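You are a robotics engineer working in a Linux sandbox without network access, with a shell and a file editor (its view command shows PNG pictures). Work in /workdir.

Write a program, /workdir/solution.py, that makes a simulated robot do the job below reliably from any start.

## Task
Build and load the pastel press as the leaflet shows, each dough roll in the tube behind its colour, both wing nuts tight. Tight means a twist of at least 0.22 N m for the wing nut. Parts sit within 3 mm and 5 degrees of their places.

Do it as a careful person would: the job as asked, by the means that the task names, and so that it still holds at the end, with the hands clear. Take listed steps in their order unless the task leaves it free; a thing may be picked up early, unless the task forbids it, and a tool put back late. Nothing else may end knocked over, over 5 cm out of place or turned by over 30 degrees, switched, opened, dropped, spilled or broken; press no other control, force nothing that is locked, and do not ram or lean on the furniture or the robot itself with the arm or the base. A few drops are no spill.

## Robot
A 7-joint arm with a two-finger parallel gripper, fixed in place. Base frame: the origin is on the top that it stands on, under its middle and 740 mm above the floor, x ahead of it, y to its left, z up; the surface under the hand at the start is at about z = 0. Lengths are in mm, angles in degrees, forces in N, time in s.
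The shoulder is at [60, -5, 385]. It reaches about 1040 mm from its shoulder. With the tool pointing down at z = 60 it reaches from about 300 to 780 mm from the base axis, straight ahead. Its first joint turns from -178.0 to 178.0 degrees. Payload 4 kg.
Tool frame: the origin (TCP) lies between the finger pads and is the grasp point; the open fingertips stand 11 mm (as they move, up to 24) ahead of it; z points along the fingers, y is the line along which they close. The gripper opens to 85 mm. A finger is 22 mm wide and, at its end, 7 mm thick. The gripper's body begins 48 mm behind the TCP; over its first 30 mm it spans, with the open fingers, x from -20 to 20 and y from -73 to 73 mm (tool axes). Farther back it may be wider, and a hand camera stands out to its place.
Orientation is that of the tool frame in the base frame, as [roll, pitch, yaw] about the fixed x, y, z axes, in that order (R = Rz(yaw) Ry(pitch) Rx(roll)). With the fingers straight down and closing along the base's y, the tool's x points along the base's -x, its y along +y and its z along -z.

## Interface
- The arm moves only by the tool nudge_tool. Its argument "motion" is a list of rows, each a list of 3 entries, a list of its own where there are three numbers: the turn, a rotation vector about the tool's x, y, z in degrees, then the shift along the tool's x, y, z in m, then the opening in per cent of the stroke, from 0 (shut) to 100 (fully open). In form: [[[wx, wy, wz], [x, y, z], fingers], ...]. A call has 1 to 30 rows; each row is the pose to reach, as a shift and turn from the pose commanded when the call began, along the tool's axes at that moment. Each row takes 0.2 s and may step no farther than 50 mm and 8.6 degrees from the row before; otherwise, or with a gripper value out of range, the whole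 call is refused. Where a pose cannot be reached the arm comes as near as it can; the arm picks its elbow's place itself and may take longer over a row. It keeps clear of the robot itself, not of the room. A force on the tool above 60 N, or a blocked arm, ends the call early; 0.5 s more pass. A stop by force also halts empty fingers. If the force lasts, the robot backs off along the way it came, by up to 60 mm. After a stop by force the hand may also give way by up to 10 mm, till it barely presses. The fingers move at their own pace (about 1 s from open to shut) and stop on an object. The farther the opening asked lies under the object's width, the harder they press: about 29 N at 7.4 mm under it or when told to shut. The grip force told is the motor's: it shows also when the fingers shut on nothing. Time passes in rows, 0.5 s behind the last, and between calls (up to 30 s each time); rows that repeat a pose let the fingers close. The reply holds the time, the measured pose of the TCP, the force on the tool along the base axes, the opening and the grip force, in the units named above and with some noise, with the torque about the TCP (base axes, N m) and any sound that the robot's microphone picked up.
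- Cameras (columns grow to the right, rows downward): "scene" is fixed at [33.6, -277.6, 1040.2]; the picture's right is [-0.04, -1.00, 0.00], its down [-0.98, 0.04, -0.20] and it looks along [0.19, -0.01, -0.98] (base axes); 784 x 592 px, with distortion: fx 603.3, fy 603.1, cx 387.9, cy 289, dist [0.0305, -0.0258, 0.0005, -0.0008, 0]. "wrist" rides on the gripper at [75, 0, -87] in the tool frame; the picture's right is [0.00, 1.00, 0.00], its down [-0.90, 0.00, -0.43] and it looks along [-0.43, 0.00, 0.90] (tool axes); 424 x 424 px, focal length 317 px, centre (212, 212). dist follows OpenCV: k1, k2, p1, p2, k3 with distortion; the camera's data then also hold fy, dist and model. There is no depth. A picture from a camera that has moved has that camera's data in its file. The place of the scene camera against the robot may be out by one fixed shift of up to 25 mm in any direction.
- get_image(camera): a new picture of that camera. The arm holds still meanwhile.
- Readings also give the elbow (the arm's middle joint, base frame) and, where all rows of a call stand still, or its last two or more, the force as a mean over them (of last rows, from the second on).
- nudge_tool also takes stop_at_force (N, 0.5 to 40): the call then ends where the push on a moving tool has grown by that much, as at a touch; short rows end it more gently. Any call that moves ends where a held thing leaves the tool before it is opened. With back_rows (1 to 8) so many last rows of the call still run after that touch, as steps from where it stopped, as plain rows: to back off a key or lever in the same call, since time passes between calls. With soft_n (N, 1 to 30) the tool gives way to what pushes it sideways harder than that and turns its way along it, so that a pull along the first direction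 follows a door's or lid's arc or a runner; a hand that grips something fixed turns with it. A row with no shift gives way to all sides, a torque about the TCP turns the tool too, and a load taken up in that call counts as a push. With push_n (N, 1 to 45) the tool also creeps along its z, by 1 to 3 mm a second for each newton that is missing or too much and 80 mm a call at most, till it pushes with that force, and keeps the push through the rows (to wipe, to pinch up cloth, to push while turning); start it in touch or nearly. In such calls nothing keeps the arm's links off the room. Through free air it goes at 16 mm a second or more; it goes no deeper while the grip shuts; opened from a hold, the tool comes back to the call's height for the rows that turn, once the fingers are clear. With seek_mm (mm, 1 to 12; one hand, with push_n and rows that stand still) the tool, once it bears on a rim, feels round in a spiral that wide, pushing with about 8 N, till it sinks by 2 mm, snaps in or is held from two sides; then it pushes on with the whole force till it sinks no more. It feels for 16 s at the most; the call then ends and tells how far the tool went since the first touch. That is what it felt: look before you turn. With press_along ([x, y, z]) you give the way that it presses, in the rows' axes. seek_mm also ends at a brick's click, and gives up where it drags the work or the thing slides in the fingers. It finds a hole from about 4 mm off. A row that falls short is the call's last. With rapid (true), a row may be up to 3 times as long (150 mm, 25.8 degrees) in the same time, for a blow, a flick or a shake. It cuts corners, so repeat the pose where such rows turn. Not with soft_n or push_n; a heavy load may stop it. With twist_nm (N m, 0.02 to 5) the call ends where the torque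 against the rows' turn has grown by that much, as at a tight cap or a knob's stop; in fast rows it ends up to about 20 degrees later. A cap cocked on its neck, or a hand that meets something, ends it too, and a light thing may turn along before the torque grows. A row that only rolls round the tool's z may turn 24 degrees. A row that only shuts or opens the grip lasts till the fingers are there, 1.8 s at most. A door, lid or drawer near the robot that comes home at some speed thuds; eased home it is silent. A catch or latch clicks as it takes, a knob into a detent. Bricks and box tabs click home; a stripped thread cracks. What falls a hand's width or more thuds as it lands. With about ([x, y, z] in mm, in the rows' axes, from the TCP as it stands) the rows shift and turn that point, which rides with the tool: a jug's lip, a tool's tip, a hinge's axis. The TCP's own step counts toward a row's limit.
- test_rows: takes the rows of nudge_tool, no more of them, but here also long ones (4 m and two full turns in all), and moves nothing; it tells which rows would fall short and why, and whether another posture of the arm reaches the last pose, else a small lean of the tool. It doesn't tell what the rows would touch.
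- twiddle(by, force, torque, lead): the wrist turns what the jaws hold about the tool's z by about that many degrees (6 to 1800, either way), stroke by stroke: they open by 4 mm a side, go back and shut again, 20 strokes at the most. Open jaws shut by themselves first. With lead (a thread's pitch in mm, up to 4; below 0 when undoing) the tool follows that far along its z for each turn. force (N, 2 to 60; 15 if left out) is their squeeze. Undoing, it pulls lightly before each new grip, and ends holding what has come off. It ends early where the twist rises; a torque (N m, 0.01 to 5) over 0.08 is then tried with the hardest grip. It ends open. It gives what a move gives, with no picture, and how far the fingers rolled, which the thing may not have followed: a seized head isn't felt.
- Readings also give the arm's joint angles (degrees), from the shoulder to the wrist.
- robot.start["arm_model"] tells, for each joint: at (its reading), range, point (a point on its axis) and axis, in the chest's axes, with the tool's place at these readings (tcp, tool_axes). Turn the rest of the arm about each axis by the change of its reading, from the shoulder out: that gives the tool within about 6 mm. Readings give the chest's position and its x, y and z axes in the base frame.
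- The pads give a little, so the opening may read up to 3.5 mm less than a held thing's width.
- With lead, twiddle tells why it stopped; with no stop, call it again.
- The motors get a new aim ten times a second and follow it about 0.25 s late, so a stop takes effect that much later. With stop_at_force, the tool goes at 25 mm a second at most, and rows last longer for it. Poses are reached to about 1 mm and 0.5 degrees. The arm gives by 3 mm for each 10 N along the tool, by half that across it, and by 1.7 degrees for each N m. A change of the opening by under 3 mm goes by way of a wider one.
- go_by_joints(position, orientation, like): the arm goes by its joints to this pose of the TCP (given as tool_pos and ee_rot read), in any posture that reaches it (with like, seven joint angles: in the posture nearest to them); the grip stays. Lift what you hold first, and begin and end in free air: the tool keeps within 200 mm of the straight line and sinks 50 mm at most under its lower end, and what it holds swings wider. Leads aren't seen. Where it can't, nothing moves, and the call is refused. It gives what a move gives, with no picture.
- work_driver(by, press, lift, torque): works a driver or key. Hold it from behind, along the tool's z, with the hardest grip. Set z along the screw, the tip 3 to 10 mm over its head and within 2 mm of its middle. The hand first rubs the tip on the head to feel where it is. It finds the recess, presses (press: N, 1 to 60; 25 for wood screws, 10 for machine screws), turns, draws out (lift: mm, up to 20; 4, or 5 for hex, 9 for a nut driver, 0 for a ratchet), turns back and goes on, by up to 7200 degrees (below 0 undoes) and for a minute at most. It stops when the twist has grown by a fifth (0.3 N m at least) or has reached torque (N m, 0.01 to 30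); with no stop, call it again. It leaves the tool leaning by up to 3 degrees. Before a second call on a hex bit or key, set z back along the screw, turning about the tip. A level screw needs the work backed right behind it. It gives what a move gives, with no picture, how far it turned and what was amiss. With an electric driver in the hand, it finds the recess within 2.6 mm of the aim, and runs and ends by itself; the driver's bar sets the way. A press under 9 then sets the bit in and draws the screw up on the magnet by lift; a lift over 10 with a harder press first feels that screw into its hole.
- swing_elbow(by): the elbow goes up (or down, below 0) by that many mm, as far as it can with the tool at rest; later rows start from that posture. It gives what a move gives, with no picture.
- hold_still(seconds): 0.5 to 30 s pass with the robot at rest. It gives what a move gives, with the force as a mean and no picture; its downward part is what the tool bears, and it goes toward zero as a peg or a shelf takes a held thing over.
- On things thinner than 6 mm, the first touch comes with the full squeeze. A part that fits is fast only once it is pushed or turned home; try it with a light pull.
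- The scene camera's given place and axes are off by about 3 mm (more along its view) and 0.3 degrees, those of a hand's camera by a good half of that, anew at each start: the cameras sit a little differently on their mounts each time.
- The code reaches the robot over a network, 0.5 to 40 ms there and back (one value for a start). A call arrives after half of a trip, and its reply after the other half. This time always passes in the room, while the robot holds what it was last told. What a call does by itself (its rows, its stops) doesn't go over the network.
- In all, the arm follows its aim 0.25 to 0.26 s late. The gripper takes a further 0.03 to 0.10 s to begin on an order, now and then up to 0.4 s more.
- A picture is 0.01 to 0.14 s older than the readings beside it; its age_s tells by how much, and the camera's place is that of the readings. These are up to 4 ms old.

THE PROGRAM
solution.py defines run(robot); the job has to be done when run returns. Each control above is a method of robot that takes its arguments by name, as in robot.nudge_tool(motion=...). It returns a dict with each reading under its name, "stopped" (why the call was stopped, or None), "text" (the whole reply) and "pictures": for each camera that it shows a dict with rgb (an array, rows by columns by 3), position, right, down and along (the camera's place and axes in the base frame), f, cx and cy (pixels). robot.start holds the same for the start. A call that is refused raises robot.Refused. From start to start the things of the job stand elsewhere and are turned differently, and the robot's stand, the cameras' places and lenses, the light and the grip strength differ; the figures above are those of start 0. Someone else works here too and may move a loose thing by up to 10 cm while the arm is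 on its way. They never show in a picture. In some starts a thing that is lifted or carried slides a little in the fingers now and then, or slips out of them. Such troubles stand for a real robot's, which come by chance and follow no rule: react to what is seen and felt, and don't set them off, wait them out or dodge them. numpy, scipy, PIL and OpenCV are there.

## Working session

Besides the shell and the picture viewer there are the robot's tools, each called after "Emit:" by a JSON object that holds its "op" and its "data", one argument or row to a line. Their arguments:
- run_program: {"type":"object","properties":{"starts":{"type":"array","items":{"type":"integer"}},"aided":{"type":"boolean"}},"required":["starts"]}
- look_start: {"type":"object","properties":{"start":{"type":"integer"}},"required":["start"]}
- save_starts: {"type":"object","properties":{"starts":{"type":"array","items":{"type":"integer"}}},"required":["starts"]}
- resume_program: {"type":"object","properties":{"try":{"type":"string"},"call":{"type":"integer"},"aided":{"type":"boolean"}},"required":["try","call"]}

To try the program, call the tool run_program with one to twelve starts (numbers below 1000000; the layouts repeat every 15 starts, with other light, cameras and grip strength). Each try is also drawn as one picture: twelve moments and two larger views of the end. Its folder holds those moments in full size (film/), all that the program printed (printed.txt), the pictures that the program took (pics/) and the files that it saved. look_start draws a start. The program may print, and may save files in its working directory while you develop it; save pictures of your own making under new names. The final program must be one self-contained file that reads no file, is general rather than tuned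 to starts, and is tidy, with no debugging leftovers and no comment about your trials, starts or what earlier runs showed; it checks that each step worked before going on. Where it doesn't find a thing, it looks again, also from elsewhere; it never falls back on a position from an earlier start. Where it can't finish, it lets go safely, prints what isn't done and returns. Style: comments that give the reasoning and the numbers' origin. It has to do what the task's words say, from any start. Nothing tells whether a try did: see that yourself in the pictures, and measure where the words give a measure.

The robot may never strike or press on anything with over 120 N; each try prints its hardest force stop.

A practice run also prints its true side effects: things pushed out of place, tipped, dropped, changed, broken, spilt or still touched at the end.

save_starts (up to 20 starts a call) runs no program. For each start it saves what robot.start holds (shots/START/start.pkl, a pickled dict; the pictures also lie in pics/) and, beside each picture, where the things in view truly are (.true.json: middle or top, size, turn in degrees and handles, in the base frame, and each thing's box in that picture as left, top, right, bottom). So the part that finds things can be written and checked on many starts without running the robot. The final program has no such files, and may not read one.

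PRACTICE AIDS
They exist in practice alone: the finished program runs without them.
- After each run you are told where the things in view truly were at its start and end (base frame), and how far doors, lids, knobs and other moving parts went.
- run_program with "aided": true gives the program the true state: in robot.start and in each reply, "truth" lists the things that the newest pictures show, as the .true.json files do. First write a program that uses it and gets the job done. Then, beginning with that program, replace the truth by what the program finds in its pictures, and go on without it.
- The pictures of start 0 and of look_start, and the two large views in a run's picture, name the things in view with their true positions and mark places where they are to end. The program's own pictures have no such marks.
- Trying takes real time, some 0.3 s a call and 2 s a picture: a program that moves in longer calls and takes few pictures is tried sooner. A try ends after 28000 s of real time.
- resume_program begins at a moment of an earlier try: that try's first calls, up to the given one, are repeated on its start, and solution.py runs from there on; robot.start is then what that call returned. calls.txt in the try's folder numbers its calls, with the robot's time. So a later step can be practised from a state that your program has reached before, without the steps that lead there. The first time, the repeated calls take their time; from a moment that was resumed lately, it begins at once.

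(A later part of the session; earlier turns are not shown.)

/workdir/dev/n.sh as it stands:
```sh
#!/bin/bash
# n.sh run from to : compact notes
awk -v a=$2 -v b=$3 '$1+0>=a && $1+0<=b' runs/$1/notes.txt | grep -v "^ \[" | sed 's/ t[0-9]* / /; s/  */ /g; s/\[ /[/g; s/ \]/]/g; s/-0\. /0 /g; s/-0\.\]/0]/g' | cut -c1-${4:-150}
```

```bash
cd /workdir && for a in "76 243 244" "76 269 271" "89 42 43"; do set -- $a; awk -v a=$2 -v b=$3 '$1>=a && $1<=b' runs/020_start$1/log.txt | sed 's/joint angles.*//; s/| wrist_torque.*grip_width/ grip/' | cut -c1-400; done; grep -n "TROUBLE" runs/020_start84/notes.txt | cut -c1-80; dev/n.sh 020_start84 380 500 140 | grep -- "-- ram\|hover\|TROUBLE\|set down" | head -14;  dev/n.sh 020_start76 265 330 140 | grep -- "-- \|hover\|TROUBLE\|set down\|closed" | head -10
```

```text
243 nudge_tool {'rows': 4, 'last': [[0.0, 0.0, -0.3], [-0.63, -0.79, 19.37], 81.2]} => t: 560.8 | tool_pos: [571.0, -1.4, 71.9] | ee_rot: [180.0, 0.0, 72.4] | contact_force: [0.2, 0.4, -0.6] | mean force: [0.19, 0.28, 0.15]  grip: 70.0 | finger_force: 0.0 | 
244 nudge_tool {'stop_at_force': 5, 'rows': 11, 'last': [[0.0, 0.0, 0.1], [-0.12, -0.07, 40.92], 81.2]} => t: 563.9 | tool_pos: [571.1, -0.6, 32.3] | ee_rot: [179.9, -0.6, 72.4] | contact_force: [0.1, -0.8, 0.8] | mean force: [-0.73, -1.56, 2.18]  grip: 70.0 | finger_force: 0.1 | 
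269 nudge_tool {'rows': 4, 'last': [[0.1, 0.1, -0.0], [0.9, -0.29, 21.68], 42.4]} => t: 623.3 | tool_pos: [588.9, -5.2, 75.1] | ee_rot: [179.9, 0.1, -18.3] | contact_force: [-0.1, 1.0, -0.3] | mean force: [0.4, 0.2, -0.39]  grip: 36.5 | finger_force: 0.1 | 
270 nudge_tool {'stop_at_force': 5, 'rows': 11, 'last': [[0.0, 0.0, -0.0], [-0.22, 0.19, 40.45], 42.4]} => t: 625.0 | tool_pos: [589.3, -5.0, 55.1] | ee_rot: [180.0, 0.1, -18.3] | contact_force: [0.3, 0.8, -0.2]  grip: 36.5 | finger_force: 0.2 | 
271 nudge_tool {'rows': 6, 'last': [[0.0, -0.0, 0.0], [0.0, -0.0, -45.0], 42.4]} => t: 626.7 | tool_pos: [590.4, -5.7, 100.8] | ee_rot: [179.9, 0.1, -18.3] | contact_force: [0.3, -1.1, -1.2] | mean force: [0.15, -0.17, 0.67]  grip: 36.5 | finger_force: 0.1 | 
42 nudge_tool {'rows': 4, 'last': [[0.1, 0.0, 0.1], [-1.97, -0.19, 21.58], 75.3]} => t: 156.0 | tool_pos: [206.3, 49.7, 72.6] | ee_rot: [-179.9, 32.1, -44.8] | contact_force: [0.0, -0.7, -0.2] | mean force: [0.04, -0.03, -0.42]  grip: 64.1 | finger_force: 0.0 | 
43 nudge_tool {'stop_at_force': 5, 'rows': 11, 'last': [[0.0, 0.0, 0.1], [-0.15, -0.41, 41.05], 75.3]} => t: 158.4 | tool_pos: [194.1, 63.5, 44.5] | ee_rot: [-179.8, 32.1, -44.8] | contact_force: [0.8, 0.6, 0.1]  grip: 64.1 | finger_force: 0.1 | 
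39:45 t136 TROUBLE the block isn't where it was 
127:207 t472 TROUBLE the white roll slipped out of the fingers 
168:289 t647 TROUBLE the ram slipped out of the fingers 
238:421 t934 TROUBLE the hand met something on its way to the ram 
247:453 t1018 TROUBLE the hand met something on its way to the ram 
255:484 t1099 TROUBLE the hand met something on its way to the ram 
263:514 t1170 TROUBLE the hand met something on its way to the ram 
387 set down [-0.61 -0.31 0.28 0.07 0.15 -0.02] [0.1 0.4 0.3]
389 -- ram 14.68 True [[0. 0. -1.]
395 hover ram 0.73 [0.65 0.05 -0.36 0. -0.01 0] T[0.8 0.9 0.4] t0
416 -- ram 101.98 False [[1. 0. 0.]
419 hover ram 0.58 [-0.16 0.06 -1.2 0.03 -0.01 0] T[0.6 0.3 0.1] t82
421 TROUBLE the hand met something on its way to the ram 
445 -- ram 98.57 False [[0.98 0. -0.17]
451 hover ram 0.62 [-0.13 -0.17 -0.68 0.14 0 -0.02] T[0.7 1.1 0.3] t83
453 TROUBLE the hand met something on its way to the ram 
476 -- ram 99.97 False [[1. 0. 0.]
482 hover ram 0.62 [0.58 0.3 -0.25 0.06 0 -0.01] T[0.5 0.6 0.7] t83
484 TROUBLE the hand met something on its way to the ram 
265 -- tube 94.12 False [[1. 0. 0.]
268 hover tube 0.76 [0.29 0.01 -0.19 -0.04 0.01 0.] T[0.9 0.1 0.7] t90
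270 TROUBLE the hand met something on its way to the tube 
294 -- tube 96.81 False [[1. 0. 0.]
299 hover tube 0.61 [-0.61 -0.05 -0.64 -0.05 -0.01 0] T[0.8 0 -0.3] t90
301 TROUBLE the hand met something on its way to the tube 
323 -- tube 97.34 False [[1. 0 0.]
327 hover tube 0.81 [-0.04 -0.14 0.49 0.49 0 0.] T[0.3 -0.3 0.5] t90
```

```bash
cd /workdir && for a in "76 244" "76 270" "76 301" "89 43" "84 421" "84 453" "84 484" "84 514"; do set -- $a; awk -v a=$2 '$1==a' runs/020_start$1/log.txt | sed 's/.*tool_pos/tool_pos/; s/| wrist_torque.*joint angles/ joints/' | cut -c1-520; done; python3 dev/crop.py 020_start76,571,-1,11,168,330,150 020_start84,399,390,10,290,520,150 020_start89,164,93,16,0,44,150
```

```text
tool_pos: [571.1, -0.6, 32.3] | ee_rot: [179.9, -0.6, 72.4] | contact_force: [0.1, -0.8, 0.8] | mean force: [-0.73, -1.56, 2.18]  joints: [5.9, 57.1, 10.4, 93.4, -18.4, 30.9, 88.1] | stopped in row 11: the force on the tool changed by as much as was asked; the commanded pose now lies on the row's line, as far along as the tool got
tool_pos: [589.3, -5.0, 55.1] | ee_rot: [180.0, 0.1, -18.3] | contact_force: [0.3, 0.8, -0.2]  joints: [18.4, 59.7, 33.1, 89.8, -42.7, 43.9, 15.2] | stopped in row 6: the force on the tool changed by as much as was asked; the commanded pose now lies on the row's line, as far along as the tool got
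tool_pos: [588.5, -4.0, 53.1] | ee_rot: [179.8, -0.2, 161.5] | contact_force: [-0.2, 0.5, -0.8]  joints: [-3.7, 56.3, -5.0, 88.8, 6.9, 35.3, 156.7] | stopped in row 8: the force on the tool changed by as much as was asked; the commanded pose now lies on the row's line, as far along as the tool got
tool_pos: [194.1, 63.5, 44.5] | ee_rot: [-179.8, 32.1, -44.8] | contact_force: [0.8, 0.6, 0.1]  joints: [-10.8, 58.7, 1.9, 140.7, -66.1, 20.3, 36.6] | stopped in row 9: the force on the tool changed by as much as was asked; the commanded pose now lies on the row's line, as far along as the tool got
tool_pos: [406.4, 393.9, 40.7] | ee_rot: [-179.8, -7.8, 22.8] | contact_force: [-0.7, -0.5, -0.8]  joints: [45.4, 55.3, -8.1, 97.9, 27.4, 22.2, -51.8] | stopped in row 10: the force on the tool changed by as much as was asked; the commanded pose now lies on the row's line, as far along as the tool got
tool_pos: [413.4, 394.9, 47.0] | ee_rot: [179.9, -2.2, -157.6] | contact_force: [0.3, -0.3, 0.7]  joints: [24.3, 67.2, -43.5, 85.2, 52.5, 51.5, 117.2] | stopped in row 9: the force on the tool changed by as much as was asked; the commanded pose now lies on the row's line, as far along as the tool got
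tool_pos: [407.9, 395.0, 39.7] | ee_rot: [179.9, 7.5, -157.9] | contact_force: [0.1, 0.9, -0.2]  joints: [29.0, 62.2, -35.6, 96.4, 64.9, 38.0, 99.8] | stopped in row 10: the force on the tool changed by as much as was asked; the commanded pose now lies on the row's line, as far along as the tool got
tool_pos: [412.6, 395.6, 46.2] | ee_rot: [179.8, 1.8, 22.9] | contact_force: [-2.0, 1.3, -0.6]  joints: [42.2, 58.3, -9.7, 86.3, 12.4, 38.2, -34.5] | stopped in row 9: the force on the tool changed by as much as was asked; the commanded pose now lies on the row's line, as far along as the tool got
```

View /workdir/v/a.png

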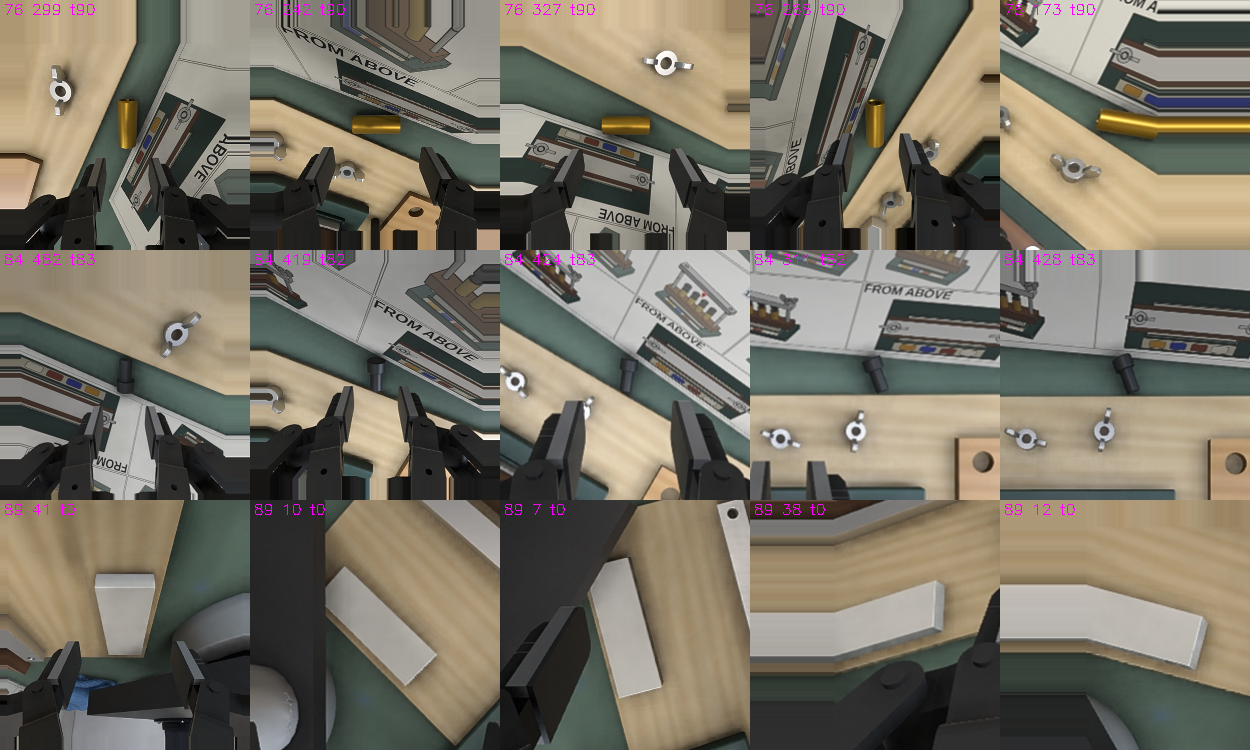

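```bash
cd /workdir && ls && wc -l src/* && cat dev/build.sh && ls runs | tail -25
```

```text
__pycache__
dev
old
pics
runs
shots
solution.py
src
src_015
src_018
src_019
start0
v
   166 src/10_geometry.py
   190 src/20_models.py
   278 src/30_vision.py
    89 src/40_kinematics.py
   115 src/50_arm.py
   207 src/55_room.py
   304 src/60_finding.py
    43 src/62_clutter.py
   149 src/65_hand.py
   324 src/70_looking.py
   309 src/75_gripping.py
   181 src/80_handling.py
   105 src/82_sliding.py
   176 src/85_nuts.py
   170 src/90_job.py
  2806 total
#!/bin/bash
# build.sh [extra dev files]: solution.py from src; without extras it is the final file, free of the dev lines
cd /workdir
if [ $# -gt 0 ]; then cat src/[0-9]*.py "$@" > solution.py; else cat src/[0-9]*.py | grep -v '  #dev$' > solution.py; fi
python3 - <<'P'
import re
s=open('/workdir/solution.py').read()
open('/workdir/solution.py','w').write(re.sub(r'\n{4,}','\n\n\n',s).rstrip('\n')+'\n')
P
python3 -m py_compile solution.py
018_start53
018_start55
018_start56
018_start58
018_start59
019_start60
019_start61
019_start62
019_start63
019_start64
019_start66
019_start67
019_start69
019_start72
019_start74
020_start75
020_start76
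020_start78
020_start79
020_start80
020_start81
020_start83
020_start84
020_start87
020_start89
```

```bash
cd /workdir && cat src/10_geometry* src/20_models*
```

```text
import math
from functools import lru_cache
from itertools import islice, product

import cv2
import numpy as np
from scipy import ndimage, optimize
from scipy.spatial.transform import Rotation

# ---------------------------------------------------------------------------
# Geometry. Lengths are in mm, angles in degrees; a pose is a 4 x 4 matrix.
# ---------------------------------------------------------------------------

X, Y, Z = np.eye(3)


def unit(v):
    return v / np.maximum(np.linalg.norm(v, axis=-1, keepdims=True), 1e-9)


def pose(place=(0, 0, 0), axes=None):
    T = np.eye(4)
    T[:3, 3] = place
    if axes is not None:
        T[:3, :3] = axes
    return T


def shift(x, y, z):
    return pose((x, y, z))


def turn(axis, degrees=1.0):
    """The pose that turns by degrees times the length of axis."""
    return pose(axes=cv2.Rodrigues(np.radians(np.asarray(axis, float) * degrees))[0])


def turn_vector(T):
    return Rotation.from_matrix(T[:3, :3]).as_rotvec(degrees=True)


def inverse(T):
    return np.linalg.inv(T)


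def apply(T, points):
    return np.asarray(points, float) @ T[:3, :3].T + T[:3, 3]


def heading(v):
    return math.degrees(math.atan2(v[1], v[0]))


def angle_between(a, b):
    return math.degrees(math.acos(max(-1, min(a @ b / math.sqrt((a @ a) * (b @ b)), 1))))


def flat_pose(x, y, z, yaw):
    return shift(x, y, z) @ turn(Z, yaw)


def difference(A, B):
    """Shift and turn from pose A to pose B, in A's axes."""
    D = inverse(A) @ B
    return D[:3, 3], turn_vector(D)


def between(A, B, share):
    move, rotation = difference(A, B)
    return A @ pose(move * share) @ turn(rotation, share)


class Solid:
    """A box, or a cylinder along its own z, given by its middle and half sizes."""

    def __init__(self, T, half, is_round):
        self.T, self.half, self.is_round = T, np.array(half, float), is_round
        self.radius = np.sqrt(self.half @ self.half)

    def moved(self, T):
        return Solid(T @ self.T, self.half, self.is_round)

    def distance(self, points):
        """Signed distance of the points from the surface, below 0 inside."""
        p = (points - self.T[:3, 3]) @ self.T[:3, :3]
        x, y, z = (np.abs(p[..., i]) for i in range(3))
        beyond = [np.hypot(x, y) - self.half[0]] if self.is_round else [x - self.half[0], y - self.half[1]]
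        beyond = np.array(beyond + [z - self.half[2]])
        return np.sqrt(np.square(np.maximum(beyond, 0)).sum(0)) + np.minimum(beyond.max(0), 0)

    def crossing(self, points, eye, grow=0.0):
        """Where the lines from the points (0) to the eye (1) leave the solid, grown by that much; 0 if they miss it."""
        p = (points - self.T[:3, 3]) @ self.T[:3, :3]
        d = (eye - points) @ self.T[:3, :3]
        d[np.abs(d) < 1e-9] = 1e-9
        half = self.half + grow
        a, b = (-half - p) / d, (half - p) / d
        enter, leave = np.minimum(a, b), np.maximum(a, b)
        if self.is_round:
            dd = (d[:, :2] ** 2).sum(1)
            mid = -(p[:, :2] * d[:, :2]).sum(1) / dd
            square = mid ** 2 - ((p[:, :2] ** 2).sum(1) - half[0] ** 2) / dd
            width = np.where(square > 0, np.sqrt(np.abs(square)), -1)
            enter[:, :2], leave[:, :2] = (mid - width)[:, None], (mid + width)[:, None]
        leave = np.minimum(leave.min(1), 1)
        return leave * (np.maximum(enter.max(1), 0) < leave)

    def outline(self):
        """Few points that span the solid: a long one gets rings of them all along."""
        ring = circle(0, 0, 0, 1, 0.4)[0][:, :2] if self.is_round else [(1, 1), (1, -1), (-1, 1), (-1, -1)]
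        levels = np.linspace(-1, 1, int(self.half[2] / 25) + 2)
        return apply(self.T, np.c_[np.tile(ring, (len(levels), 1)), levels.repeat(len(ring))] * self.half)

    def surface(self, step):
        """Points on the surface, about a step apart."""
        ticks = [np.linspace(-h, h, int(np.ceil(2 * h / step)) + 1) for h in self.half]
        if self.is_round:
            r = self.half[0]
            rings = [(r, z) for z in ticks[2]]
            rings += [(s, z) for s in np.arange(0, r - step / 2, step) for z in ticks[2][[0, -1]]]
            p = np.vstack([circle(0, 0, z, s, step)[0] for s, z in rings])
        else:
            p = np.stack(np.meshgrid(*ticks), -1).reshape(-1, 3)
            p = p[(np.abs(p) > self.half - 1e-6).any(1)]
        return apply(self.T, p)


def box(x, y, z):
    """A box from its ranges along the three axes."""
    low, high = np.sort([x, y, z]).T
    return Solid(pose((low + high) / 2), (high - low) / 2, False)


def cylinder(radius, z, x=0, y=0):
    return Solid(shift(x, y, (z[0] + z[1]) / 2), (radius, radius, abs(z[1] - z[0]) / 2), True)


def line(a, b, step=3.0):
    """Points and tangents along a straight edge; its corners are left out."""
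    a, b = np.array(a, float), np.array(b, float)
    n = max(int(np.linalg.norm(b - a) / step), 1)
    return a + np.outer((np.arange(n) + 0.5) / n, b - a), np.tile(unit(b - a), (n, 1))


def circle(x, y, z, radius, step=1.6):
    n = max(int(2 * np.pi * radius / step), 8)
    a = np.arange(n) * 2 * np.pi / n
    c, s = np.cos(a), np.sin(a)
    return np.c_[x + radius * c, y + radius * s, np.full(n, z)], np.c_[-s, c, np.zeros(n)]


def join(curves):
    return tuple(np.vstack(part) for part in zip(*curves))


def rectangle(x, y, z, corner=0.0, step=3.0):
    """The four sides of a level rectangle, less its rounded corners."""
    return join([line((x[0] + corner, v, z), (x[1] - corner, v, z), step) for v in y]
                + [line((u, y[0] + corner, z), (u, y[1] - corner, z), step) for u in x])


def box_edges(x, y, z, corner=1.0, step=3.0):
    return join([rectangle(x, y, h, corner, step) for h in z]
                + [line((u, v, z[0]), (u, v, z[1]), step) for u in x for v in y])


# ---------------------------------------------------------------------------
# The parts, as measured in close hand-camera pictures. Each one's origin is in
# the middle of its underside, with x along its length.
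# ---------------------------------------------------------------------------

BOARD_TOP = 8.0
PLATE_TOP = 18.0                      # of the press base
SLAB_TOP = PLATE_TOP + 16.0
BLOCK_TOP = SLAB_TOP + 22.0
TUBE_TOP = SLAB_TOP + 55.0
ROLL_TOP = SLAB_TOP + 38.0
RAM_TOP = ROLL_TOP + 40.0
BAR_TOP = RAM_TOP + 16.0
STUD_TOP = 140.0
STUDS = (-92.0, 92.0)
BORES = (-54.0, -18.0, 18.0, 54.0)    # of the block; the colour chips lie in front of them
CHIP_Y = -43.5
NUT_HEIGHT = 12.0                     # of its hub
PITCH = 1.5                           # the studs are M10
RACK_COLUMNS = (-78.0, -26.0, 26.0, 78.0)
RACK_ROWS = {"roll": -58.0, "ram": 0.0, "tube": 58.0}
RACK_TOP = 10.0
RACK_PLACE = shift(255, -20, BOARD_TOP)    # the rack is fixed to the board


class Model:
    """A part's solids, the edges that it shows, and the cylinders whose outline it shows."""

    def __init__(self, name, solids, edges, outlined=(), rounded=(), sunken=(), is_round=False):
        self.name, self.solids, self.outlined, self.is_round = name, solids, outlined, is_round
        # A rounded edge shows only as an outline, where just one of its faces is seen: (curve, their normals).
        self.rounded = rounded
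        # An edge at the foot of a chamfer is seen through the face that it lies in: (curve, that face's z).
        self.sunken = sunken
        self.points, self.tangents = join(edges)
        self.surface = np.vstack([s.surface(max(4.0, s.half.max() / 12)) for s in solids])
        self.middle = (self.surface.min(0) + self.surface.max(0)) / 2
        self.size = np.ptp(self.surface, axis=0)
        self.radius = np.linalg.norm(self.surface - self.middle, axis=1).max()

    def contour(self, eye):
        """Edge points and tangents for an eye at that place in the part's frame."""
        curves = [(self.points, self.tangents)]
        for (points, tangents), side, top in self.rounded:
            outline = ((eye - points) * side).sum(1) * ((eye - points) @ top) < 0
            curves.append((points[outline], tangents[outline]))
        for (points, tangents), face in self.sunken:
            if (eye[2] - face) / (face - points[0, 2]) > 20:
                curves.append((points + (eye - points) * (face - points[0, 2]) / (eye[2] - points[0, 2]), tangents))
        for c in self.outlined:
            middle, (r, _, h) = c.T[:3, 3], c.half
            to_eye = (eye - middle) * (1, 1, 0)
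            near = r / np.linalg.norm(to_eye)
            if near < 0.9:
                e = unit(to_eye)
                for side in (-1, 1):
                    p = middle + r * (near * e + side * np.sqrt(1 - near ** 2) * np.cross(Z, e))
                    curves.append(line(p - h * Z, p + h * Z, 2.0))
        return join(curves)


def plank(name, length, width, height, holes=()):
    ranges = (-length / 2, length / 2), (-width / 2, width / 2), (0, height)
    rims = [circle(x, 0, height, r) for x, r in holes]
    return Model(name, [box(*ranges)], [box_edges(*ranges)] + rims)


def make_base():
    # The plate's edges are rounded: its outline runs 4 mm over its foot and 2 mm under its top.
    plate = (-110, 110), (-55, 55), (4, PLATE_TOP - 2)
    studs = [cylinder(5, (PLATE_TOP, STUD_TOP - 1), x) for x in STUDS]
    threads = [cylinder(5, (104, STUD_TOP - 1), x) for x in STUDS]
    rim = box((-80, 80), (-30, 30), (PLATE_TOP - 2, PLATE_TOP + 4))
    label = PLATE_TOP + 0.3
    edges = [rectangle(*plate[:2], 4, corner=4)]
    edges += [line((x, -52, label), (x, -35, label), 2) for x in (-80.3, 80.3)]
    edges += [rectangle((x - 14.2, x + 14.2), (CHIP_Y - 8, CHIP_Y + 8), label, 4, 2) for x in BORES]
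    edges += [circle(x, 0, STUD_TOP, 4.0, 0.8) for x in STUDS]
    rounded = [(line((-106, 55 * s, 16), (106, 55 * s, 16)), s * Y, Z) for s in (-1, 1)]
    rounded += [(line((110 * s, -51, 16), (110 * s, 51, 16)), s * X, Z) for s in (-1, 1)]
    core = box((-106, 106), (-51, 51), (0, PLATE_TOP))
    return Model("base", [core, box(*plate), rim] + studs, edges, threads, rounded)


def make_rack():
    body = (-105, 105), (-85, 85), (0, RACK_TOP)
    holes = [circle(x, RACK_ROWS["ram"], RACK_TOP, 8.5, 1.0) for x in RACK_COLUMNS]
    return Model("rack", [box(*body)], [rectangle(*body[:2], RACK_TOP, 2, 5)] + holes)


def make_turned(name, steps, rims, rounded_rims=(), sunken_rims=()):
    solids = [cylinder(r, z) for r, z in steps]
    rounded = [(circle(0, 0, z, r), circle(0, 0, 0, r)[0], Z) for r, z in rounded_rims]
    sunken = [(circle(0, 0, z, r), face) for r, z, face in sunken_rims]
    return Model(name, solids, [circle(0, 0, z, r) for r, z in rims], solids, rounded, sunken, is_round=True)


def make_nut():
    hub = cylinder(11, (0, NUT_HEIGHT))
    wings = [box((side * 10, side * 24), (-2.5, 2.5), (4, 24)) for side in (-1, 1)]
    edges = [circle(0, 0, NUT_HEIGHT, 11, 1.2), circle(0, 0, 0, 11), circle(0, 0, NUT_HEIGHT, 5, 1.0)]
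    edges += [line((side * 14, y, 21), (side * 22, y, 21), 1.2) for side in (-1, 1) for y in (-2.5, 2.5)]
    return Model("wing nut", [hub] + wings, edges, [hub])


BOARD = Model("board", [box((-380, 380), (-115, 115), (0, BOARD_TOP))],
              [rectangle((-380, 380), (-115, 115), BOARD_TOP, 2, 8)])
RACK = make_rack()
BASE = make_base()
SLAB = plank("slab", 150, 50, 16)
BLOCK = plank("block", 212, 44, 22, [(x, 11.5) for x in BORES] + [(x, 5.5) for x in STUDS])
BAR = plank("bar", 212, 30, 16, [(x, 5.6) for x in STUDS])
TUBE = make_turned("tube", [(11, (0, 55))], [(11, 0), (10.9, 54.8)], sunken_rims=[(7.9, 53.9, 55), (7.9, 1.1, 0)])
ROLL = make_turned("roll", [(7.5, (0, 38))], [(7.3, 0)], [(7.3, 38)])
RAM = make_turned("ram", [(7.5, (0, 26)), (11, (26, 40))], [(7.3, 0), (11, 26), (10.8, 40)])
NUT = make_nut()


class Group:
    """Things that move as one, in the frame of the first. It can be fitted like a model."""

    def __init__(self, things):
        self.members = [(t.model, inverse(things[0].T) @ t.T) for t in things]
        self.solids = [s.moved(T) for model, T in self.members for s in model.solids]
        self.middle = things[0].model.middle

    def contour(self, eye):
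        curves = [(T, model.contour(apply(inverse(T), eye))) for model, T in self.members]
        return join([(apply(T, points), tangents @ T[:3, :3].T) for T, (points, tangents) in curves])


class Thing:
    """A part of the job and where it is believed to be."""

    def __init__(self, model, T, colour=None):
        self.model, self.T, self.colour = model, T, colour
        self.is_propped = False     # in a hole or on other parts, so that it may lie any way

    def __str__(self):
        return f"{self.colour} {self.model.name}" if self.colour else self.model.name

    @property
    def middle(self):
        return apply(self.T, self.model.middle)

    def solids(self):
        return [s.moved(self.T) for s in self.model.solids]


# ---------------------------------------------------------------------------
# The hand, in the tool frame, from the data sheet and side views of it.
# ---------------------------------------------------------------------------

STROKE = 85.0
PAD_HALF = 11.0
# The hand camera's place and axes (right, down, along): it looks in by 25.5 degrees.
MOUNT = shift(75, 0, -87.4) @ turn(Y, -25.5) @ turn(Z, 90)


def fingertip(opening):
    """How far the tips stand ahead of the TCP: they swing on links 57 mm long."""
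    return np.sqrt(57.2 ** 2 - (opening / 2 - 5.2) ** 2) - 32.6


def finger_solids(opening):
    tip, y = fingertip(opening), opening / 2
    pads = [box((-PAD_HALF, PAD_HALF), (s * y, s * (y + 7)), (tip - 38, tip)) for s in (-1, 1)]
    backs = [box((-8, 8), (s * (y + 7), s * (y + 13.5)), (tip - 38, tip - 6)) for s in (-1, 1)]
    return pads + backs


def body_solids(opening):
    tip, y = fingertip(opening), opening / 2
    links = []
    for s in (-1, 1):
        links += [box((-17.5, 17.5), (s * y, s * (y + 15)), (tip - 52, tip - 38)),
                  box((-14, 14), (s * y, s * (y + 32)), (tip - 62, tip - 41)),
                  box((-14, 14), (0, s * max(y + 32, 56)), (tip - 82, tip - 62)),
                  box((-14, 14), (0, s * max(y + 32, 67)), (-92, tip - 82))]
    camera = Solid(MOUNT @ shift(0, 0, -13), (13, 13, 12), False)
    return links + [box((-20, 20), (-42, 42), (-101, -48)), cylinder(39, (-300, -101)),
                    box((-54, -30), (-19, 19), (-119, -82)), camera, box((37, 70), (-6, 6), (-126, -104)),
                    box((33, 78), (-46, 46), (-165, -139)), cylinder(55, (-360, -230))]


def hand_in_view(tool, opening):
    """The parts of the hand that its camera can see: the fingers, their links and the palm."""
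    return [s.moved(tool) for s in finger_solids(opening) + body_solids(opening)[:9]]
```

```bash
cd /workdir && cat src/30_vision*
```

```text
# ---------------------------------------------------------------------------
# Seeing: a part's edges are projected into the pictures and its pose is moved
# till they lie on the edges found there.
# ---------------------------------------------------------------------------

# Ranges of the three tone values for each colour, once the camera's cast is taken out.
TONES = {
    "green": ((3.2, 6.0), (-0.26, -0.11), (-0.2, 0.03)),      # the table, and the press base
    "board": ((3.8, 6.0), (0.04, 0.15), (-0.3, -0.12)),
    "rack": ((3.8, 6.0), (0.16, 0.3), (-0.42, -0.24)),
    "walnut": ((3.4, 5.1), (0.17, 0.32), (-0.2, -0.06)),
    "white": ((4.85, 6.0), (-0.03, 0.04), (-0.07, 0.03)),
    "pale": ((3.8, 6.0), (-0.04, 0.08), (-0.12, 0.06)),       # white, in the shade of a tube
    "steel": ((4.35, 6.0), (-0.06, 0.04), (-0.06, 0.08)),
    "black": ((2.0, 4.52), (-0.075, 0.05), (-0.05, 0.1)),
    "brass": ((2.8, 5.4), (0.08, 0.7), (-2.5, -0.6)),
    "yellow": ((3.6, 5.4), (0.15, 0.38), (-1.2, -0.62)),
    "blue": ((3.0, 5.2), (-0.4, -0.05), (0.5, 1.2)),
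    "brown": ((3.2, 5.0), (0.45, 0.8), (-0.4, -0.12)),
}
TONE_BLUR = np.array([0.12, 0.03, 0.04], np.float32)
TABLE_TONE = np.array([4.68, -0.17, -0.10])
DOUGH = ("yellow", "blue", "brown", "white")
WOODS = ("board", "rack", "walnut")
GROUND = WOODS + ("green",)


class Camera:
    """A pinhole camera at a pose, with the solids of the hand in front of it."""

    def __init__(self, T, focal, centre, size, hand=()):
        self.T, self.focal, self.centre, self.size, self.hand = T, focal, centre, size, list(hand)

    @property
    def eye(self):
        return self.T[:3, 3]

    def project(self, points):
        p = (points - self.eye) @ self.T[:3, :3]
        return p[..., :2] / np.maximum(p[..., 2:], 1.0) * self.focal + self.centre

    def ray(self, pixels):
        p = (np.asarray(pixels, float) - self.centre) / self.focal
        return np.concatenate([p, np.ones_like(p[..., :1])], -1) @ self.T[:3, :3].T

    def on_level(self, pixels, z):
        d = self.ray(pixels)
        return self.eye + d * (z - self.eye[2]) / np.minimum(d[..., 2:], -1e-3)

    def inside(self, pixels, border=3):
        return ((pixels > border) & (pixels < self.size - 1 - border)).all(-1)

    def sees(self, points, others=()):
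        """Which points are in the picture and hidden neither by the hand nor by other solids."""
        seen = self.inside(self.project(points))
        if not seen.any():
            return seen
        # Only solids that reach into the cone from the eye round the points can hide any.
        rays = unit(points[seen] - self.eye)
        middle = unit(rays.mean(0))
        cone = np.arccos(min((rays @ middle).min(), 1))
        for solids, grow in ((self.hand, 1.5), (others, -0.4)):
            for solid in solids:
                to = solid.T[:3, 3] - self.eye
                far = np.sqrt(to @ to)
                if far < solid.radius + 3 or np.arccos(to @ middle / far * 0.999999) < cone + np.arcsin((solid.radius + 3) / far):
                    seen[seen] = solid.crossing(points[seen], self.eye, grow) == 0
        return seen


class View(Camera):
    """A picture, freed of distortion, with its camera."""

    def __init__(self, picture):
        u, _, vt = np.linalg.svd(np.c_[picture["right"], picture["down"], picture["along"]])
        self.given = pose(picture["position"], u @ vt)
        rgb = picture["rgb"]
        focal = np.array([picture["f"], picture.get("fy", picture["f"])])
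        centre = np.array([picture["cx"], picture["cy"]]) - 0.5    # counted from a pixel's middle
        super().__init__(self.given, focal, centre, np.array(rgb.shape[1::-1]))
        if "dist" in picture:
            K = np.array([[focal[0], 0, centre[0]], [0, focal[1], centre[1]], [0, 0, 1]])
            rgb = cv2.undistort(rgb, K, np.array(picture["dist"], float))
        self.rgb = rgb  #dev
        self.smooth = cv2.GaussianBlur(rgb.astype(np.float32), (0, 0), 0.6)
        # Tone: the log of the brightness, and the logs of red and of blue over green.
        log = np.log(self.smooth + 8)
        self.tone = np.dstack([log.mean(2), log[..., 0] - log[..., 1], log[..., 2] - log[..., 1]])
        self.likenesses = {}

    @property
    def tool(self):
        """The tool's pose when a picture of the hand camera was taken."""
        return self.given @ inverse(MOUNT)

    def remove_cast(self, cast):
        """Takes the camera's cast out of the tones; an overexposed pixel has lost some or all of it already."""
        overexposed = self.smooth.max(2, keepdims=True) > 250
        self.tone -= np.where(overexposed, np.clip(self.tone, np.minimum(cast, 0), np.maximum(cast, 0)), cast)
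        self.likenesses = {}

    def likeness(self, colours):
        """For each pixel, 0 to 1: how much it looks like one of these colours."""
        if colours not in self.likenesses:
            # Only the ground's is needed all the time; keeping them all would fill the memory.
            self.likenesses, maps = {key: value for key, value in self.likenesses.items() if key == GROUND}, []
            for low, high in (np.array(TONES[colour], np.float32).T for colour in colours):
                beyond = np.maximum(np.maximum(low - self.tone, self.tone - high), 0) / TONE_BLUR
                maps.append(np.exp(-0.5 * np.square(beyond).sum(2)))
            self.likenesses[colours] = np.max(maps, 0)
        return self.likenesses[colours]

    def cover(self, solids):
        """The pixels that these solids cover."""
        mask = np.zeros(self.size[::-1], np.uint8)
        for solid in solids:
            points = solid.outline()
            points = points[(points - self.eye) @ self.T[:3, 2] > 10]
            if len(points) > 2:
                corners = np.round(self.project(points) * 8).astype(np.int32)
                cv2.fillConvexPoly(mask, cv2.convexHull(corners), 1, shift=3)
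        return mask

    def sample(self, pixels, image=None):
        """The image's values at an array of pixel places."""
        image = self.smooth if image is None else image
        flat = pixels.reshape(-1, 2).astype(np.float32)
        # remap takes maps with sides under 32768 only, so the list is folded.
        folded = np.pad(flat, ((0, -len(flat) % 512 + 512), (0, 0))).reshape(-1, 512, 2)
        values = cv2.remap(image, folded, None, cv2.INTER_LINEAR, borderMode=cv2.BORDER_REPLICATE)
        return values.reshape(-1, *image.shape[2:])[:len(flat)].reshape(pixels.shape[:-1] + image.shape[2:])

    def contour(self, model, T, others=()):
        """The visible edge points of a part, with their pixels and normals in the picture."""
        points, tangents = model.contour(apply(inverse(T), self.eye))
        points, tangents = apply(T, points), tangents @ T[:3, :3].T
        seen = self.sees(points, [s.moved(T) for s in model.solids] + list(others))
        points, tangents = points[seen], tangents[seen]
        pixels = self.project(points)
        along = self.project(points + 0.1 * tangents) - pixels
        # An edge seen nearly end-on is crowded into few pixels and has no direction.
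        scale = 0.1 * self.focal[0] / np.linalg.norm(points - self.eye, axis=1)
        keep = np.linalg.norm(along, axis=1) > 0.3 * scale
        along = unit(along[keep])
        return points[keep], pixels[keep], np.c_[-along[:, 1], along[:, 0]]

    def find_edges(self, pixels, normals, reach):
        """Offset in pixels along each normal to the nearest clear edge, and its weight (0 to 1)."""
        steps = np.arange(-np.ceil(reach) - 1.5, np.ceil(reach) + 1.6, 0.5)
        sideways = normals[:, ::-1] * (1, -1)
        grid = pixels[:, None] + steps[:, None] * normals[:, None]
        left, mid, right = (self.sample(grid + s * sideways[:, None]) for s in (-1, 0, 1))
        profile = (left + mid + right) / 3
        across = np.linalg.norm(profile[:, 2:] - profile[:, :-2], axis=2)
        lengthwise = np.linalg.norm(right - left, axis=2)[:, 1:-1] / 2
        # A step counts against the local brightness, as edges in shade are fainter.
        floor = 2.0 + 0.025 * profile[:, 1:-1].mean(2)
        before, here, after = across[:, :-2], across[:, 1:-1], across[:, 2:]
        steps, floor, lengthwise = steps[2:-2], floor[:, 1:-1], lengthwise[:, 1:-1]
        clear = (here >= before) & (here > after) & (here > floor) & (lengthwise < 0.6 * here)
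        strength = clear * here / (here + 2 * floor)
        best = np.argmax(strength * np.exp(-0.5 * (steps / (0.8 * reach)) ** 2), axis=1)
        i = np.arange(len(best)), best
        bend = np.minimum(before[i] - 2 * here[i] + after[i], -1e-6)
        return steps[best] + np.clip(0.25 * (before[i] - after[i]) / bend, -0.25, 0.25), strength[i]

    def slopes(self, points, normals):
        """How many pixels each point moves along its normal per mm along the base axes."""
        p = (points - self.eye) @ self.T[:3, :3]
        n = normals * self.focal / p[:, 2:]
        return np.c_[n, -(n * p[:, :2]).sum(1) / p[:, 2]] @ self.T[:3, :3].T


def colour_cast(views):
    """The brightness and tint that the camera and the light add, judged by the table: the greenest large area."""
    tones = np.vstack([view.tone[::4, ::4].reshape(-1, 3) for view in views])
    tones = tones[(tones[:, 0] > 3.6) & (np.abs(tones[:, 2] - TABLE_TONE[2]) < 0.35)]
    table = np.percentile(tones[:, 1], 12)
    for _ in range(3):
        near = tones[np.abs(tones[:, 1] - table) < 0.05]
        table = np.median(near[:, 1])
    return (np.median(near, 0) - TABLE_TONE).astype(np.float32)


def edge_equations(view, model, T, others, reach, pivot):
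    """Rows that tie a small shift and turn of the part about the pivot to the edges' offsets."""
    points, pixels, normals = view.contour(model, T, others)
    offsets, weights = view.find_edges(pixels, normals, reach)
    slopes = view.slopes(points, normals)
    return np.c_[slopes, np.radians(np.cross(points - pivot, slopes))], offsets, weights


def robust_solve(A, b, weights, stiffness, pull, scale):
    """Least squares with a prior, in which rows far off by the scale count little."""
    x = np.zeros(A.shape[1])
    for _ in range(4):
        # Edge points scatter by about 0.3 pixel and neighbours err alike: 0.6 pixel each.
        w = weights / (1 + ((b - A @ x) / scale) ** 2) ** 2 / 0.6 ** 2
        H = (A * w[:, None]).T @ A + stiffness
        x = np.linalg.solve(H, A.T @ (w * b) + pull)
    return x, H


def moved_about(T, pivot, step):
    return pose(pivot + step[:3]) @ turn(step[3:]) @ pose(-pivot) @ T


def support(views, model, T, others=()):
    """The share of the part's visible edge points that lie on an edge, and their number."""
    hits = []
    for view in views:
        _, pixels, normals = view.contour(model, T, others)
        offsets, weights = view.find_edges(pixels, normals, 1.0)
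        hits.append(np.minimum(weights / 0.5, 1) * np.exp(-0.5 * (offsets / 0.9) ** 2))
    hits = np.concatenate(hits)
    return hits.sum() / (len(hits) + 5), len(hits)


def fit(views, model, T, spread, others=(), reaches=(5, 3, 2, 1.5, 1.5), axes=np.eye(3), pivot=None):
    """The part's pose that best fits the views.

    spread holds how far the pose may be from T: mm along and degrees about the given axes.
    """
    pivot = apply(T, model.middle) if pivot is None else pivot
    frame = np.kron(np.eye(2), axes)
    stiffness = frame @ np.diag(1 / np.square(np.array(spread, float))) @ frame.T
    total = np.zeros(6)
    for reach in reaches:
        now = moved_about(T, pivot, total)
        rows = [edge_equations(v, model, now, others, reach, pivot + total[:3]) for v in views]
        A, b, w = (np.concatenate(part) for part in zip(*rows))
        total += robust_solve(A, b, w, stiffness, -stiffness @ total, 0.6 * reach)[0]
    return moved_about(T, pivot, total)


def fit_tall(views, model, T, spread, others):
    """The best fit of the press and its support, begun from several tilts.

    A degree of tilt moves the studs' ends by 2.4 mm, which takes them out of the edges' reach.
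    """
    tilts = [(0, 0)] + [(1.4 * math.cos(a), 1.4 * math.sin(a)) for a in np.arange(6) * math.pi / 3]
    foot = apply(T, PLATE_TOP * Z)
    fits = [fit(views, model, moved_about(T, foot, np.r_[0, 0, 0, tilt, 0]), spread, others) for tilt in tilts]
    return max(((T, support(views, model, T, others)[0]) for T in fits), key=lambda entry: entry[1])


def calibrate(views, things, spreads):
    """The hand camera's true pose against its given one, from parts seen from several sides.

    The parts' poses and the camera's are fitted together; views and things are updated.
    """
    # The mount is off by about 2 mm and 0.2 degrees.
    spread = np.concatenate([[2.5, 2.5, 2.5, 0.3, 0.3, 0.3]] + list(spreads))
    stiffness = np.diag(1 / np.square(spread))
    starts, pivots = [t.T for t in things], [t.middle for t in things]
    total = np.zeros(len(spread))
    for reach in (5, 4, 3, 2, 1.5, 1.5, 1.5):
        rows = []
        for view in views:
            for i, thing in enumerate(things):
                others = [s for t in things if t is not thing for s in t.solids()]
                J, b, w = edge_equations(view, thing.model, thing.T, others, reach, thing.middle)
                A = np.zeros((len(b), len(total)))
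                A[:, 6 * i + 6:6 * i + 12] = J
                # Moving the camera shows like moving the part the other way.
                about_eye = J[:, 3:] + np.radians(np.cross(thing.middle - view.eye, J[:, :3]))
                A[:, :6] = -np.c_[J[:, :3] @ view.T[:3, :3], about_eye @ view.T[:3, :3]]
                rows.append((A, b, w))
        A, b, w = (np.concatenate(part) for part in zip(*rows))
        total += robust_solve(A, b, w, stiffness, -stiffness @ total, 0.6 * reach)[0]
        correction = pose(total[:3]) @ turn(total[3:6])
        for view in views:
            view.T = view.given @ correction
        for i, thing in enumerate(things):
            thing.T = moved_about(starts[i], pivots[i], total[6 * i + 6:6 * i + 12])
    return correction
```

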